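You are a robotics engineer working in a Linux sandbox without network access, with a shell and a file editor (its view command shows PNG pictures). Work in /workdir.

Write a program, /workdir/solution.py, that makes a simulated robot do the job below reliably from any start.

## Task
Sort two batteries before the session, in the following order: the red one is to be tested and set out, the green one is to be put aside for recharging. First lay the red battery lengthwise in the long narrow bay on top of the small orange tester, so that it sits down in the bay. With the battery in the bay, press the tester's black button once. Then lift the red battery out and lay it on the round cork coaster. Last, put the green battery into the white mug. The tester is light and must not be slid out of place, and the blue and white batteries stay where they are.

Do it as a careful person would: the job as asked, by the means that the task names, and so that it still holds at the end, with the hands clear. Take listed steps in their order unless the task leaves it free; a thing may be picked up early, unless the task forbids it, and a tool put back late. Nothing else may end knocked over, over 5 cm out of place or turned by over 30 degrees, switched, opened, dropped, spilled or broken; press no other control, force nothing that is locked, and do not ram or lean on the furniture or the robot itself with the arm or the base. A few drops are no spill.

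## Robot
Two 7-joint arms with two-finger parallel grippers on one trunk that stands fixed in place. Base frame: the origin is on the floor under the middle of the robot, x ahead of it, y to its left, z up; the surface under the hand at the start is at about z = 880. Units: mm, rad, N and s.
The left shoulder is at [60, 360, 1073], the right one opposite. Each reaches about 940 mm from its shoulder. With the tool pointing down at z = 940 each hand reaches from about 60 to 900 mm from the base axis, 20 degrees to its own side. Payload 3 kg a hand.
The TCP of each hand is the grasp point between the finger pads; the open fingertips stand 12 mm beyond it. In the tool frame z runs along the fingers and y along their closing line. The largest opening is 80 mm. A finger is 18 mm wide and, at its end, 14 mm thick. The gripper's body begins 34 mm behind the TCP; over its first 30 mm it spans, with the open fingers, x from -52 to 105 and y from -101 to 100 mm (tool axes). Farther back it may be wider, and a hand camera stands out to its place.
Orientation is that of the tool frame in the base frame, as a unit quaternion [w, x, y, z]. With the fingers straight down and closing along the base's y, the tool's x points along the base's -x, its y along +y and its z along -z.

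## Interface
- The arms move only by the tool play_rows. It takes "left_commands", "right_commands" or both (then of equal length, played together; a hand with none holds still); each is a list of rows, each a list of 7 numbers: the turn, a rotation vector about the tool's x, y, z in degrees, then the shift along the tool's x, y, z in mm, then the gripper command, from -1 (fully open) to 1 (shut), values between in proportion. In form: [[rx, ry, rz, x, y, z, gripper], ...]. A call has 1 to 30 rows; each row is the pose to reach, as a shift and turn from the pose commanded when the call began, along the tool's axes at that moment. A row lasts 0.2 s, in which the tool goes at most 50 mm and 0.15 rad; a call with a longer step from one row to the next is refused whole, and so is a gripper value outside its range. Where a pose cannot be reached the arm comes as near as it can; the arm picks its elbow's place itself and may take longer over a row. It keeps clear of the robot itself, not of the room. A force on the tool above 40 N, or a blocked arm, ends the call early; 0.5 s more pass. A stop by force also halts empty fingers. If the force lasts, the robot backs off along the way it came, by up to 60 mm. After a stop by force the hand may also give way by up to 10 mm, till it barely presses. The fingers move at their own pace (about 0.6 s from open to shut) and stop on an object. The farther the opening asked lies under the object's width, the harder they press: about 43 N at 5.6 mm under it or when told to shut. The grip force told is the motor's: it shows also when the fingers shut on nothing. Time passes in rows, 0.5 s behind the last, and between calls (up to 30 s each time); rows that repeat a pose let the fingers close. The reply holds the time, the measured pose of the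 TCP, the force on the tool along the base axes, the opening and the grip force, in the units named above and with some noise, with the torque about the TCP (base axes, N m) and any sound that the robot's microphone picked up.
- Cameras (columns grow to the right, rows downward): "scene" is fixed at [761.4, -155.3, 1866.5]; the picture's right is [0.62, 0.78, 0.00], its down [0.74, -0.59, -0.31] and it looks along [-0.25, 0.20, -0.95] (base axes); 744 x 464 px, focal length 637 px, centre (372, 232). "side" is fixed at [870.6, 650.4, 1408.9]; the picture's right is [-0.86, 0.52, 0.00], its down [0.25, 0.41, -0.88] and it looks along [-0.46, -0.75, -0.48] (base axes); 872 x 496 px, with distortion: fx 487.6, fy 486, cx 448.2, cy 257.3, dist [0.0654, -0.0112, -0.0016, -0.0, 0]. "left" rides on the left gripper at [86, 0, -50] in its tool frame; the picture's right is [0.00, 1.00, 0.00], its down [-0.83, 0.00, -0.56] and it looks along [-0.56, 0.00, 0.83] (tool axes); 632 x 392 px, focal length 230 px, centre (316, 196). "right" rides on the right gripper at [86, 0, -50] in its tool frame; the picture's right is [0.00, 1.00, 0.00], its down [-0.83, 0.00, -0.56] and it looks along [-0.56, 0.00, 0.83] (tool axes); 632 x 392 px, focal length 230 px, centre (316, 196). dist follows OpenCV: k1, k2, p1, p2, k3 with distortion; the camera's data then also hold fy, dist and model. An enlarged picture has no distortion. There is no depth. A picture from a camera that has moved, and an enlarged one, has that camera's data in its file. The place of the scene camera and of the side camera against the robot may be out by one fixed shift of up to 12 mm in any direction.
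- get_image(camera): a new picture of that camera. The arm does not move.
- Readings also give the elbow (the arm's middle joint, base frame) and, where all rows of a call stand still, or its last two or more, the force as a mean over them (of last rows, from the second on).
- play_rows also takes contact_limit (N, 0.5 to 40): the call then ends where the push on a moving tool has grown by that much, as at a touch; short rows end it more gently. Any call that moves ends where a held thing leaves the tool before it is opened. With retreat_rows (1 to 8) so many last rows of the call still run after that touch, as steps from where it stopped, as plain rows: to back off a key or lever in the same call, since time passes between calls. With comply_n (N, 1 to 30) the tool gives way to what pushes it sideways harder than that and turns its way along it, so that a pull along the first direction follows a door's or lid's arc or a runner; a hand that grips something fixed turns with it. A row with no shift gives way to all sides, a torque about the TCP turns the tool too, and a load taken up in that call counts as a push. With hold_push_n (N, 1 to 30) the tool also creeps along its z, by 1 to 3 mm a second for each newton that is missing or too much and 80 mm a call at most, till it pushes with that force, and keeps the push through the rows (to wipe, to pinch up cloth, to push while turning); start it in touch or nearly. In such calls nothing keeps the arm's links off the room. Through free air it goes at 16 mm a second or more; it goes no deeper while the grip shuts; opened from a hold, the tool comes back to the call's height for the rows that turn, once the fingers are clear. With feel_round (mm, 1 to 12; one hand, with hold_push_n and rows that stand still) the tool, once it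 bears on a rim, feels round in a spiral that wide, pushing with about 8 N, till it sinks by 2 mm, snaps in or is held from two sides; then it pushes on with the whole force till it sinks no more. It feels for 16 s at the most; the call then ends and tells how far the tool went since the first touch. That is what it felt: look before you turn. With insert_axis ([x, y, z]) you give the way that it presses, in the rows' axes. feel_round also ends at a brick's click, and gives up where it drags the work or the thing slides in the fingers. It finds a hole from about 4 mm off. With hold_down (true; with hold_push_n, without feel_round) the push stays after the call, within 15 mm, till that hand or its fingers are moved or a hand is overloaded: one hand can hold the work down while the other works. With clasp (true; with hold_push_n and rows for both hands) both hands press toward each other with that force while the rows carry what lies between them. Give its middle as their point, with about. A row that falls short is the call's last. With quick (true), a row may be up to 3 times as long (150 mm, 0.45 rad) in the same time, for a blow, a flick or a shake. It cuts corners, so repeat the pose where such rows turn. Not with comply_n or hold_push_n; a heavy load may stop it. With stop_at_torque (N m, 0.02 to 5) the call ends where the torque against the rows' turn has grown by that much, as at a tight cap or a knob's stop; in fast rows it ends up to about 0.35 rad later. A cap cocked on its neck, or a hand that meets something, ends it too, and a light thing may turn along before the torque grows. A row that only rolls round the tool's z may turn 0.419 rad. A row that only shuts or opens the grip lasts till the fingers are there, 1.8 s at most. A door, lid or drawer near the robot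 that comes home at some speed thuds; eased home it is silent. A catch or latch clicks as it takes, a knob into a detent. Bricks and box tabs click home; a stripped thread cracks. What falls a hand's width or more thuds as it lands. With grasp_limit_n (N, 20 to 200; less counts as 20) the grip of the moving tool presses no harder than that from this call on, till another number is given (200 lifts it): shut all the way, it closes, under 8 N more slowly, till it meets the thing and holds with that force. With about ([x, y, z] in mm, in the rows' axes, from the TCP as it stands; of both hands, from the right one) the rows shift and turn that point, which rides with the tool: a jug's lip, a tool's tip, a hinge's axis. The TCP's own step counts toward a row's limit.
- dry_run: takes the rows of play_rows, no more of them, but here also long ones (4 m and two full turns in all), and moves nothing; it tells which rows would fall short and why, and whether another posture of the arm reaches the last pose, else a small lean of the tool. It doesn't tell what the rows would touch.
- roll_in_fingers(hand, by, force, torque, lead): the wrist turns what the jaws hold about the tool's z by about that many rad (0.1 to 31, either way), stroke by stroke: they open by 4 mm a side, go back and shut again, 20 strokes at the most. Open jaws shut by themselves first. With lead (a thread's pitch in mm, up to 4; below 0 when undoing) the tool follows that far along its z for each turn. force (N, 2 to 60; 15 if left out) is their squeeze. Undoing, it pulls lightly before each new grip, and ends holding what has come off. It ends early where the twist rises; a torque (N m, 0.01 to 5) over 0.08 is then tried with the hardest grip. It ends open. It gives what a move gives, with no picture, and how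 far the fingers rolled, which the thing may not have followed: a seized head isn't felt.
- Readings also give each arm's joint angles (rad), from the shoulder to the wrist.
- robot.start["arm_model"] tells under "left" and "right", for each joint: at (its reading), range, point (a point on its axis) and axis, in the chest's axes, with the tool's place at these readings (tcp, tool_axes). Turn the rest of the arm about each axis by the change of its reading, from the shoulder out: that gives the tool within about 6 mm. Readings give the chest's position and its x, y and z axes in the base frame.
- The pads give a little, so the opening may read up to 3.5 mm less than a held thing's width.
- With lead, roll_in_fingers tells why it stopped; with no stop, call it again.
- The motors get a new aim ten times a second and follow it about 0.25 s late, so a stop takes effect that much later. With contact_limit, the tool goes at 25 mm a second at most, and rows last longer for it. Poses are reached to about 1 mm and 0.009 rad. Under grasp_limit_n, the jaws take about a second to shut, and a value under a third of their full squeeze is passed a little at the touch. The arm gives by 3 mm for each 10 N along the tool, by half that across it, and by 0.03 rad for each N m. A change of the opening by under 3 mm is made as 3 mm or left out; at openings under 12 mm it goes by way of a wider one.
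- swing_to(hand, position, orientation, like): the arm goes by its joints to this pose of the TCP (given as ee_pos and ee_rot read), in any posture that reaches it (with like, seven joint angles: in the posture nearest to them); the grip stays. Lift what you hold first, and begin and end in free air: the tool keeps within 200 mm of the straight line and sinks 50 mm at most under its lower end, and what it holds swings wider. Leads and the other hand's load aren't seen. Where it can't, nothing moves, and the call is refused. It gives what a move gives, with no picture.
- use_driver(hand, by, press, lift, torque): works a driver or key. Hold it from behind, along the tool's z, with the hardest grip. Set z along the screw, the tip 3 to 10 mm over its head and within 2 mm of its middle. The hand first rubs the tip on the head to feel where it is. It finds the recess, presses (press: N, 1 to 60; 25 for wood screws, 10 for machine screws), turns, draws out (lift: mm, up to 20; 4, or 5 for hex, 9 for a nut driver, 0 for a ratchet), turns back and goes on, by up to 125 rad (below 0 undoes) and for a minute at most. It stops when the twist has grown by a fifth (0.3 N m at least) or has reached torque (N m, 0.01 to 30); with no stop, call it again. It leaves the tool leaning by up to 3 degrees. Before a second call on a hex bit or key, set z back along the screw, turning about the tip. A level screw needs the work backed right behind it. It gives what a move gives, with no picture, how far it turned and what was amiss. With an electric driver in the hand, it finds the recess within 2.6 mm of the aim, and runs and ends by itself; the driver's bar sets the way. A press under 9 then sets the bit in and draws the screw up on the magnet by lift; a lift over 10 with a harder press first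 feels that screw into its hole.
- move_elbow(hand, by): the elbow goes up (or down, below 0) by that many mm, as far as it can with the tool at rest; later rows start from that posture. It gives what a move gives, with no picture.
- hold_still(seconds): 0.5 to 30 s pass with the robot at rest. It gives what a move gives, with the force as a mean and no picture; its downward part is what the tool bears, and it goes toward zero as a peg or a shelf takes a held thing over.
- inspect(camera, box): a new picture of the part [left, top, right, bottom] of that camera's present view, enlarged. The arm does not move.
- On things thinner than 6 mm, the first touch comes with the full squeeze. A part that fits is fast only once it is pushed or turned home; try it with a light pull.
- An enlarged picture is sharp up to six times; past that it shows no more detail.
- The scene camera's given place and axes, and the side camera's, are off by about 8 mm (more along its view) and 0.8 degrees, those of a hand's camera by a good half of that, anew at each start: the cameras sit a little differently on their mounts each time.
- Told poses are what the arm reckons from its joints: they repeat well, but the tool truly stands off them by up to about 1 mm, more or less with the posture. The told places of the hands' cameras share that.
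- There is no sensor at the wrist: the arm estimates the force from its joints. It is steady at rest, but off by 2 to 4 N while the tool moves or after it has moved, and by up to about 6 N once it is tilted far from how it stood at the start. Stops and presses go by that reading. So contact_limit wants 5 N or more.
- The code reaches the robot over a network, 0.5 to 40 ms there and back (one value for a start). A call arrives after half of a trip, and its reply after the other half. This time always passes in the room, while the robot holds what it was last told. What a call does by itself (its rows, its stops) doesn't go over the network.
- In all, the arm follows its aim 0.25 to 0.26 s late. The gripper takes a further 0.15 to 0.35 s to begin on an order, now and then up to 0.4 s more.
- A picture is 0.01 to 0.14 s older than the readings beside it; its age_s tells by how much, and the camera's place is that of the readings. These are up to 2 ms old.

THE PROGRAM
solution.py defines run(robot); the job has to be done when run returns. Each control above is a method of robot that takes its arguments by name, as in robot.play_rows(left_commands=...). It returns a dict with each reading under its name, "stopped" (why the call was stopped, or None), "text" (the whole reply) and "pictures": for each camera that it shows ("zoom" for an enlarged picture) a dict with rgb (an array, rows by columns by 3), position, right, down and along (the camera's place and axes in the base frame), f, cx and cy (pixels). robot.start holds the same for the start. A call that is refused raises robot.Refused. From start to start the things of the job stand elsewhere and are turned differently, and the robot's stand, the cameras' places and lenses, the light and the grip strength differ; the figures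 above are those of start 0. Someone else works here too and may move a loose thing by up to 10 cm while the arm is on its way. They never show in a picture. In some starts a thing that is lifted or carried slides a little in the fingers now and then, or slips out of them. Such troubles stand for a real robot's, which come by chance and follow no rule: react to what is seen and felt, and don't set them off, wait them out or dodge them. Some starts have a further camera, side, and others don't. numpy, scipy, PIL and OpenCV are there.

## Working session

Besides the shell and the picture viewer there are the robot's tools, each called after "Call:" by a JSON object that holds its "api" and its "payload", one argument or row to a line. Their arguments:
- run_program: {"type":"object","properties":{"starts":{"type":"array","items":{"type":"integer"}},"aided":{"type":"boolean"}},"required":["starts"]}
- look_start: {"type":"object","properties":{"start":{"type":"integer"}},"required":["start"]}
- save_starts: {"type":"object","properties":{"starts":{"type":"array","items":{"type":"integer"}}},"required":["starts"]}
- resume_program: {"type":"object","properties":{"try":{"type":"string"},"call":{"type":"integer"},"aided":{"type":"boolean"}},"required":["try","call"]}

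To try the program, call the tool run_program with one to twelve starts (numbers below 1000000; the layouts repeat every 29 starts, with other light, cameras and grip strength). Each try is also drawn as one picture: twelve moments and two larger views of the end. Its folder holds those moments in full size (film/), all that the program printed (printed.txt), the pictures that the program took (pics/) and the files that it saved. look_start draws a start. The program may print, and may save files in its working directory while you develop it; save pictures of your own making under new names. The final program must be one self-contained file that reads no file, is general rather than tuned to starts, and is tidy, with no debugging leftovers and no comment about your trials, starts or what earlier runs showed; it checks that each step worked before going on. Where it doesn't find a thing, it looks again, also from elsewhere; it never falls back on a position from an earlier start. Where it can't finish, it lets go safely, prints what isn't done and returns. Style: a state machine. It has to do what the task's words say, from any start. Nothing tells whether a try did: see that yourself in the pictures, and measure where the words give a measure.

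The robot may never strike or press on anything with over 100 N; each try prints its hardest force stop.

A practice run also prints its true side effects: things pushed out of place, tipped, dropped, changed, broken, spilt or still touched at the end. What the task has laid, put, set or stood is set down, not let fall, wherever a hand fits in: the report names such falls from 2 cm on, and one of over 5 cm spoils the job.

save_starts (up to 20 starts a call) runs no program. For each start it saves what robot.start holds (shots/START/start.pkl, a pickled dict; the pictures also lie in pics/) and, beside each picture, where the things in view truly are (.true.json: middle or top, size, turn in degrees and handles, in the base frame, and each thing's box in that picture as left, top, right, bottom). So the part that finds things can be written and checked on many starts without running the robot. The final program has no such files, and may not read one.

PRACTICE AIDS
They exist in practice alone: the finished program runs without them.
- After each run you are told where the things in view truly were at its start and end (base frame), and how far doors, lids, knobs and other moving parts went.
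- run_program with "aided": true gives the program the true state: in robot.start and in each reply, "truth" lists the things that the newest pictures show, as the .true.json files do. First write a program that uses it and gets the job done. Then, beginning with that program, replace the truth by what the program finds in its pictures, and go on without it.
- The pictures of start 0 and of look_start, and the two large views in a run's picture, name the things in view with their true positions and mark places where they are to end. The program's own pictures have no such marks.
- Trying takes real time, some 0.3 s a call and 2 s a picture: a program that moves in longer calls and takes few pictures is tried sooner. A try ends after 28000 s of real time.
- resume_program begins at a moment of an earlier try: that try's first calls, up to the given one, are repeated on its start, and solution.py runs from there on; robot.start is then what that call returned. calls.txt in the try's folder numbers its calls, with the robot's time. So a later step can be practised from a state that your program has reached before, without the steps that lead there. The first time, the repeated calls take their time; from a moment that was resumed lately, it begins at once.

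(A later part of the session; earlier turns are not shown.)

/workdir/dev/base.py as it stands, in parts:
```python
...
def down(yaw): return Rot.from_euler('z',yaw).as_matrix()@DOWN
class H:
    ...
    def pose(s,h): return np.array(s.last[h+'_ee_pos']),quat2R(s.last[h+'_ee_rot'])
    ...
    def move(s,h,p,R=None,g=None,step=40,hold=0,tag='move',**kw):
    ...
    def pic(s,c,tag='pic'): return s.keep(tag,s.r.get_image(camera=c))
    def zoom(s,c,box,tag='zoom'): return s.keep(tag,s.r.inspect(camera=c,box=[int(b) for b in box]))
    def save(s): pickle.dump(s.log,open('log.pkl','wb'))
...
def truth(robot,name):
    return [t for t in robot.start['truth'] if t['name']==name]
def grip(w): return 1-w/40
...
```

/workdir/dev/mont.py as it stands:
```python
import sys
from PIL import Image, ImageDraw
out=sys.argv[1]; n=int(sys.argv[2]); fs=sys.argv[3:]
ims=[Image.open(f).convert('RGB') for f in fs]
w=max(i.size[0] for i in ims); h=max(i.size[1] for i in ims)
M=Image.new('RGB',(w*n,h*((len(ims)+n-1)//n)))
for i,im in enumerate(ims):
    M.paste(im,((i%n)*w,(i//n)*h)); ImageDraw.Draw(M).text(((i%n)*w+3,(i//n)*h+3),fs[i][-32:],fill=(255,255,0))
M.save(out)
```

```bash
cd /workdir; cut -c1-170 runs/005_start0/printed.txt | head -52; P=runs/005_start0/pics; Z=($(ls $P/*zoom.png)); python3 dev/mont.py dev/m.png 3 ${Z[0]} ${Z[2]} ${Z[3]} ${Z[4]} ${Z[5]} ${Z[6]} ${Z[7]} ${Z[8]} ${Z[9]}
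```

```text
move right t 1.8 err [ 0.  -0.6 -0.7] [ 0.002 -0.002  0.002] F [1.5, 0.7, -0.4] w 79.9 0.1 None []
move left t 4.7 err [-0.4 -0.3  0.5] [ 0.0001 -0.0028 -0.0015] F [0.5, 0.2, 0.7] w 66.1 0.0 None []
   still [-0.5 -0.8 -0.6] [ 0.    -0.003 -0.   ] [0.42, -0.1, -0.28] None
   still [-0.5 -0.8 -0.5] [ 0.    -0.003 -0.   ] [0.37, -0.2, -0.23] None
   still [-0.5 -0.8 -0.5] [ 0.    -0.003 -0.   ] [0.36, -0.21, -0.22] None
   still [-0.5 -0.8 -0.5] [ 0.    -0.003 -0.   ] [0.36, -0.21, -0.24] None
move left t 9.5 err [-0.2 -1.  -0.1] [ 0.  0. -0.] F [0.6, 0.2, -0.8] w 66.1 0.0 None []
   still [-0.3 -0.9  0.1] [ 0.    -0.003 -0.   ] [0.63, 0.3, -0.64] None
   still [-0.3 -0.9  0.1] [ 0.    -0.003 -0.   ] [0.64, 0.29, -0.63] None
   still [-0.3 -0.9  0.1] [ 0.    -0.003 -0.   ] [0.66, 0.28, -0.64] None
   still [-0.3 -0.9  0.1] [ 0.    -0.003 -0.   ] [0.65, 0.28, -0.61] None
    above [('attery', [734.0, 198.0, 887.0], 93.0, 0), ('button', [664.0, -89.0, 906.0], None, -0.0), ('attery', [571.0, -71.0, 887.0], 141.0, 0), ('tester', [680.0, -73.
move left t 14.7 err [-0.1 -1.2  0. ] [ 0.  0. -0.] F [0.3, 0.7, 0.1] w 66.1 0.1 None []
grip left t 16.6 err [-0.4 -0.8  0. ] [ 0.0001 -0.0028 -0.    ] F [0.9, -0.4, -0.8] w 49.1 42.8 None []
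    gripped [('attery', [733.0, 198.0, 887.0], 93.0, 0), ('button', [664.0, -89.0, 906.0], None, -0.0), ('attery', [571.0, -71.0, 887.0], 141.0, 0), ('tester', [680.0, -7
move left t 17.5 err [-1.  -0.3 -0.5] [ 0.  0. -0.] F [0.4, 0.8, -0.6] w 49.1 42.8 None []
    lifted [('attery', [733.0, 199.0, 936.0], 93.0, 1), ('button', [664.0, -89.0, 906.0], None, -0.0), ('attery', [571.0, -71.0, 887.0], 141.0, 0), ('tester', [680.0, -73
move left t 19.4 err [0.6 0.4 0.4] [0.0028 0.     0.0014] F [-0.3, -0.1, 0.1] w 49.1 42.8 None []
   still [ 0.  -0.4  0.1] [0.003 0.    0.001] [-0.3, -0.96, 0.16] None
   still [-0.1 -0.4  0.1] [0.003 0.    0.001] [-0.3, -0.99, 0.19] None
   still [-0.1 -0.4  0.1] [0.003 0.    0.001] [-0.31, -0.98, 0.2] None
   still [-0.1 -0.4  0.1] [0.003 0.    0.001] [-0.28, -0.97, 0.18] None
move left t 24.3 err [ 0.1 -0.7  0. ] [0.0028 0.     0.0014] F [0.2, -0.2, -0.7] w 49.1 42.8 None []
   still [ 0.1 -0.5  0.2] [0.003 0.    0.001] [0.14, -0.07, -0.25] None
   still [ 0.1 -0.5  0.2] [0.003 0.    0.001] [0.14, -0.11, -0.25] None
   still [ 0.1 -0.5  0.2] [0.003 0.    0.001] [0.13, -0.1, -0.24] None
   still [ 0.1 -0.5  0.2] [0.003 0.    0.001] [0.13, -0.12, -0.23] None
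move left t 29.0 err [-0.4 -0.5  0.2] [0.0028 0.     0.0014] F [0.1, -0.2, -0.2] w 49.1 43.3 None []
move left t 29.7 err [-0.4 -0.8 -0.1] [0.0028 0.     0.0014] F [0.5, -0.3, -0.8] w 49.1 43.5 None []
move left t 30.4 err [ 0.2 -0.8  0. ] [0.0028 0.     0.0014] F [0.6, -0.2, -0.9] w 49.1 42.6 None []
move left t 31.1 err [ 0.2 -0.1  0.1] [0.0028 0.     0.0014] F [1.1, -0.3, 0.0] w 49.1 43.3 None []
    hover [('attery', [680.0, -42.0, 916.0], 90.0, 2), ('button', [664.0, -89.0, 906.0], None, -0.0), ('attery', [571.0, -71.0, 887.0], 141.0, 0), ('tester', [680.0, -73.
insert left t 33.0 err [ 0.2 -0.4 10.5] [0.0028 0.     0.0014] F [-0.7, 0.3, 0.4] w 49.1 42.3 stopped in row 7 (left hand): the force on the tool changed by as much as wa
   still [0. 0. 0.] [0.003 0.    0.001] [-0.88, 0.41, 0.59] None
   still [0. 0. 0.] [0.003 0.    0.001] [-0.92, 0.44, 0.45] None
    inserted [('attery', [680.0, -42.0, 904.0], 90.0, 2), ('button', [664.0, -89.0, 906.0], None, -0.0), ('attery', [571.0, -71.0, 887.0], 141.0, 0), ('tester', [680.0, -
move left t 35.7 err [0.1 0.1 0. ] [0.0028 0.     0.0014] F [-0.7, 0.4, 0.0] w 49.1 42.7 None []
release left t 37.4 err [0.1 0.2 0.1] [0.0028 0.     0.0014] F [-0.7, 0.5, 0.3] w 60.1 0.0 None []
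move left t 38.1 err [-0.2  0.4 -0.4] [0.0028 0.     0.0014] F [0.3, -0.9, -1.3] w 60.1 0.0 None []
    seated [('attery', [679.0, -42.0, 903.0], 90.0, 9), ('button', [664.0, -89.0, 906.0], None, -0.0), ('attery', [571.0, -71.0, 887.0], 141.0, 0), ('tester', [680.0, -73
move left t 39.6 err [-0.8 -0.4 -0.1] [-0.      0.0028  0.0014] F [0.7, -0.1, 0.5] w 0.0 26.2 None []
move left t 40.4 err [-0.5 -0.6  0.1] [-0.      0.0028  0.0014] F [1.2, -1.7, 0.7] w 0.0 26.2 None []
HEARD click
press left t 41.9 err [-0.2 -0.3  2.5] [0.     0.     0.0014] F [0.2, -0.2, 4.1] w 0.0 26.6 None []
    pressed [('attery', [679.0, -42.0, 903.0], 90.0, 9), ('button', [664.0, -89.0, 904.0], None, 2.0), ('attery', [571.0, -71.0, 887.0], 141.0, 0), ('tester', [680.0, -73
   still [-0.2 -0.3  2.5] [0.    0.    0.001] [0.25, -0.19, 4.22] None
   still [-0.1 -0.4  2.5] [0.    0.    0.001] [0.39, -0.26, 4.19] None
move left t 44.8 err [-0.2 -0.1 -0.5] [-0.      0.0028  0.0014] F [0.5, 0.0, -1.3] w 0.0 26.1 None []
    after_press [('attery', [680.0, -42.0, 903.0], 90.0, 15), ('button', [664.0, -89.0, 906.0], None, -0.0), ('attery', [571.0, -71.0, 887.0], 141.0, 0), ('tester', [680.
move left t 46.1 err [-0.5 -0.3  0.2] [ 0.0042  0.0014 -0.    ] F [0.0, -1.0, 0.1] w 62.5 0.0 None []
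move left t 47.0 err [-0.3 -0.3 -0.1] [ 0.0042  0.0014 -0.    ] F [-0.3, -0.9, -0.3] w 62.5 0.1 None []
touch left t 49.2 err [-0.1 -0.1  5.5] [ 0.0042  0.0014 -0.    ] F [0.5, -1.0, 0.4] w 62.5 0.2 stopped in row 8 (left hand): the force on the tool changed by as much as w
```

View /workdir/dev/m.png

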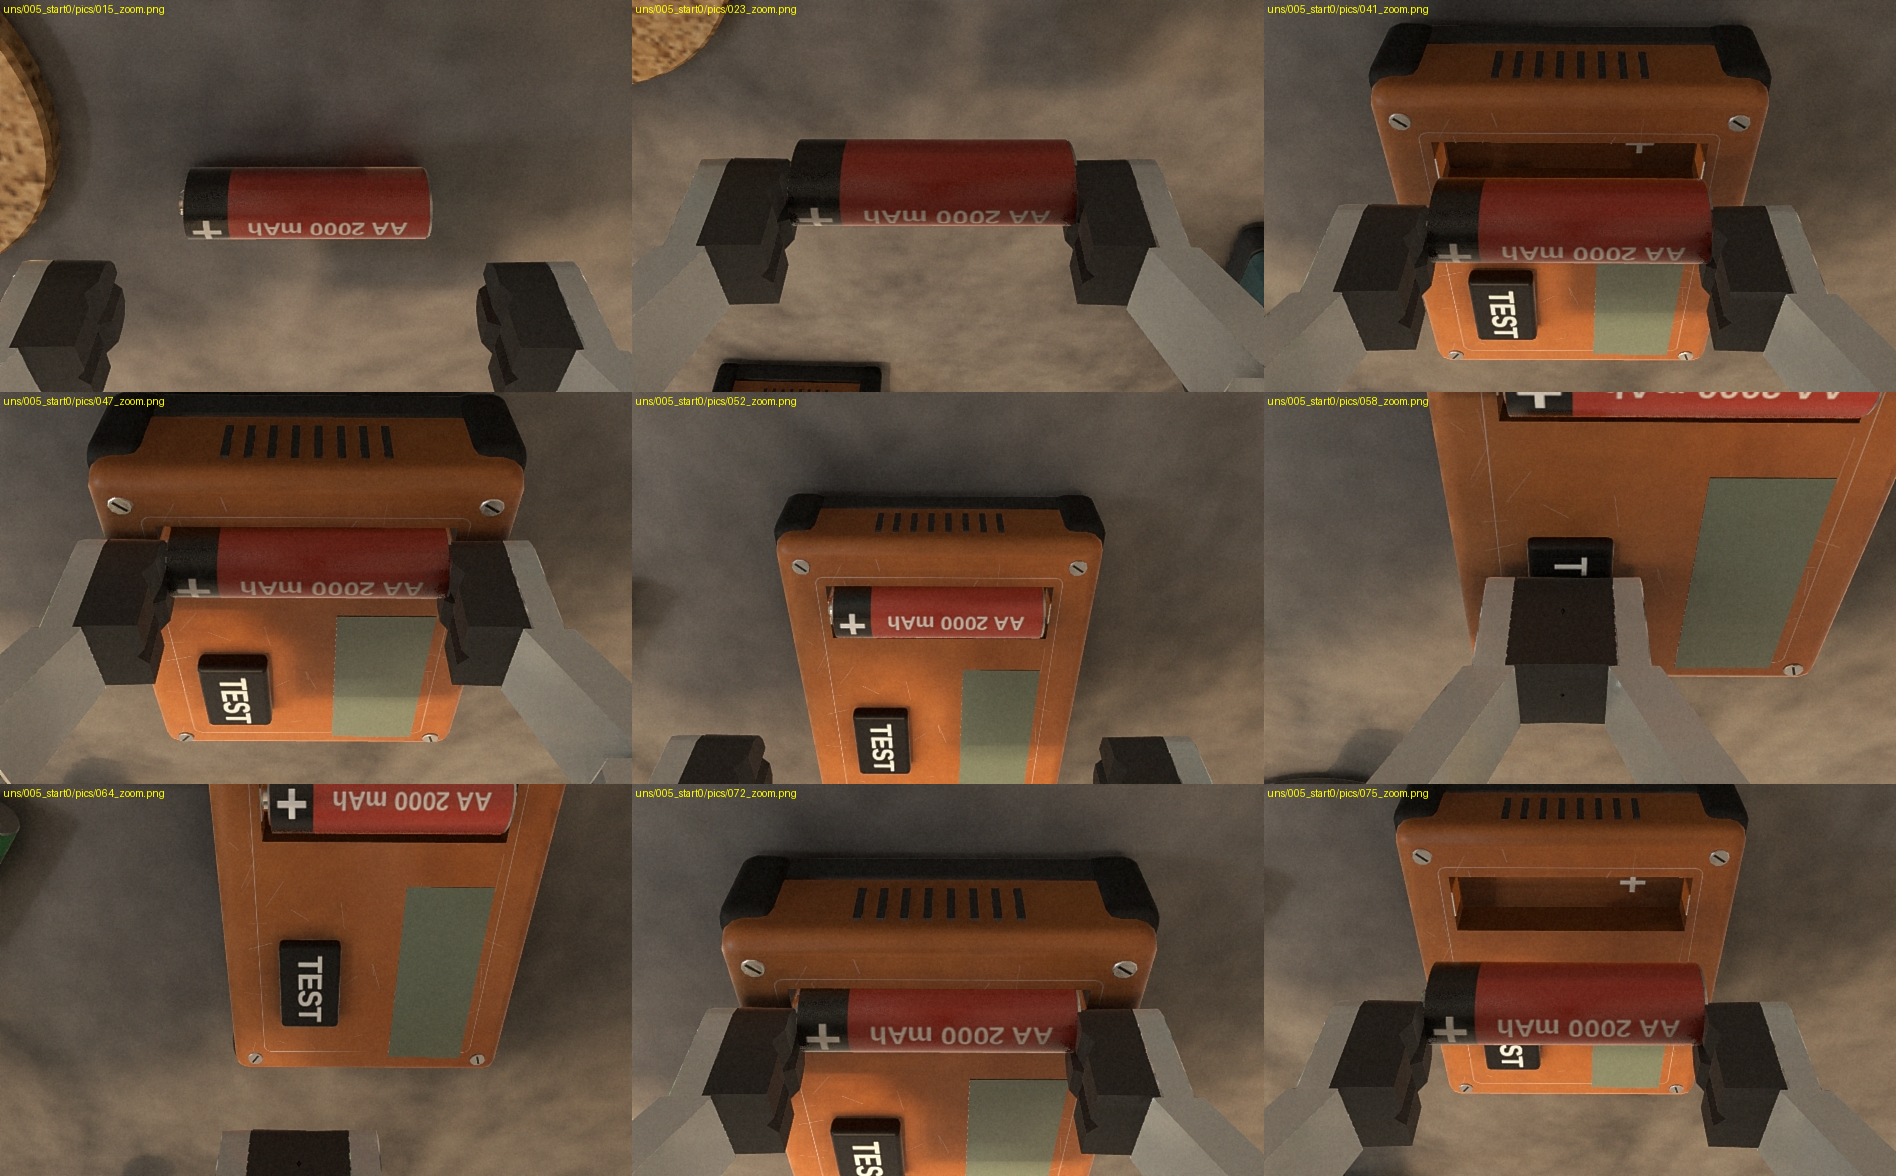

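```bash
cd /workdir; cat >> dev/base.py <<'E'
CAMP=np.array([86.5,0,-50.]); CAMR=np.array([[0,1,0],[-.8266,0,-.5628],[-.5628,0,.8266]])
def hz(h,L,P,half,tag):
    p,R=h.pose(L); d=CAMR@(R.T@(np.array(P)-p)-CAMP); u=np.array([316,196])+229.8*d[:2]/d[2]
    a=half; b=half*392/632
    x=np.clip(u[0],a,632-a); y=np.clip(u[1],b,392-b)
    r=h.zoom(L,[x-a,y-b,x+a,y+b],tag); r['state']={k:v for k,v in h.last.items() if k.startswith(L)}; r['hand']=L
def hp(h,L,tag):
    r=h.pic(L,tag); r['state']={k:v for k,v in h.last.items() if k.startswith(L)}; r['hand']=L
E
cat > dev/e4.py <<'E'
def run(robot):
    h=H(robot)
    bay=np.array(truth(robot,"battery tester's bay")[0]['top']); T=bay+[0,-30,8]
    bats=[t for t in truth(robot,'rechargeable battery') if t['centre'][0]<900]
    red=max(bats,key=lambda t:t['centre'][1]); green=min(bats,key=lambda t:t['centre'][1])
    m=truth(robot,'mug')[0]; a=np.radians(m['yaw']); mug=np.array(m['centre'])-19*np.array([np.cos(a),np.sin(a),0])
    co=np.array(truth(robot,'coaster')[0]['centre'])
    try:
      h.move('right',[450,-450,1200],down(0))
      for L,sg in (('left',1),('right',-1)):
        h.move(L,[600,sg*100,1130],down(0),g=-1,hold=2)
        hp(h,L,'survey')
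        for w in (80,50,14):
            h.move(L,h.cmd[L][0],g=grip(w),hold=3)
            p,R=h.pose(L); hz(h,L,p+R@[0,0,-5],190 if w>60 else 140,'fingers')
        h.move(L,h.cmd[L][0],g=-1,hold=3)
        for yaw,ht in ((0.9,100),(0,100),(-1.57,100),(-2.6,100),(-1.57,45),(-0.3,45)):
            if ht<90 and np.linalg.norm((mug-T)[:2])<190: continue
            h.move(L,T+[0,0,ht],down(sg*yaw),hold=2)
            hz(h,L,T,130 if ht>90 else 170,'tester')
        h.move(L,T+[0,0,130],down(0))
        b=red if sg>0 else green; P=np.array(b['centre'])
        h.move(L,P+[-30,0,130],down(0),hold=1); hp(h,L,'batfull'); hz(h,L,P,70,'bat')
        if sg>0:
            h.move(L,co+[-30,0,130],down(0),hold=1); hp(h,L,'coaster')
        else:
            h.move(L,mug+[-20,0,200],down(0),hold=1); hp(h,L,'mug'); hz(h,L,mug+[0,0,40],130,'mugz')
            h.move(L,mug+[0,0,100],down(0),hold=1); hz(h,L,mug+[0,0,48],200,'mugz')
        h.move(L,[450,sg*450,1200],down(0))
      h.pic('scene','scene')
    finally: h.save()
E
cat dev/base.py dev/e4.py > solution.py
```

```text
(no output)
```

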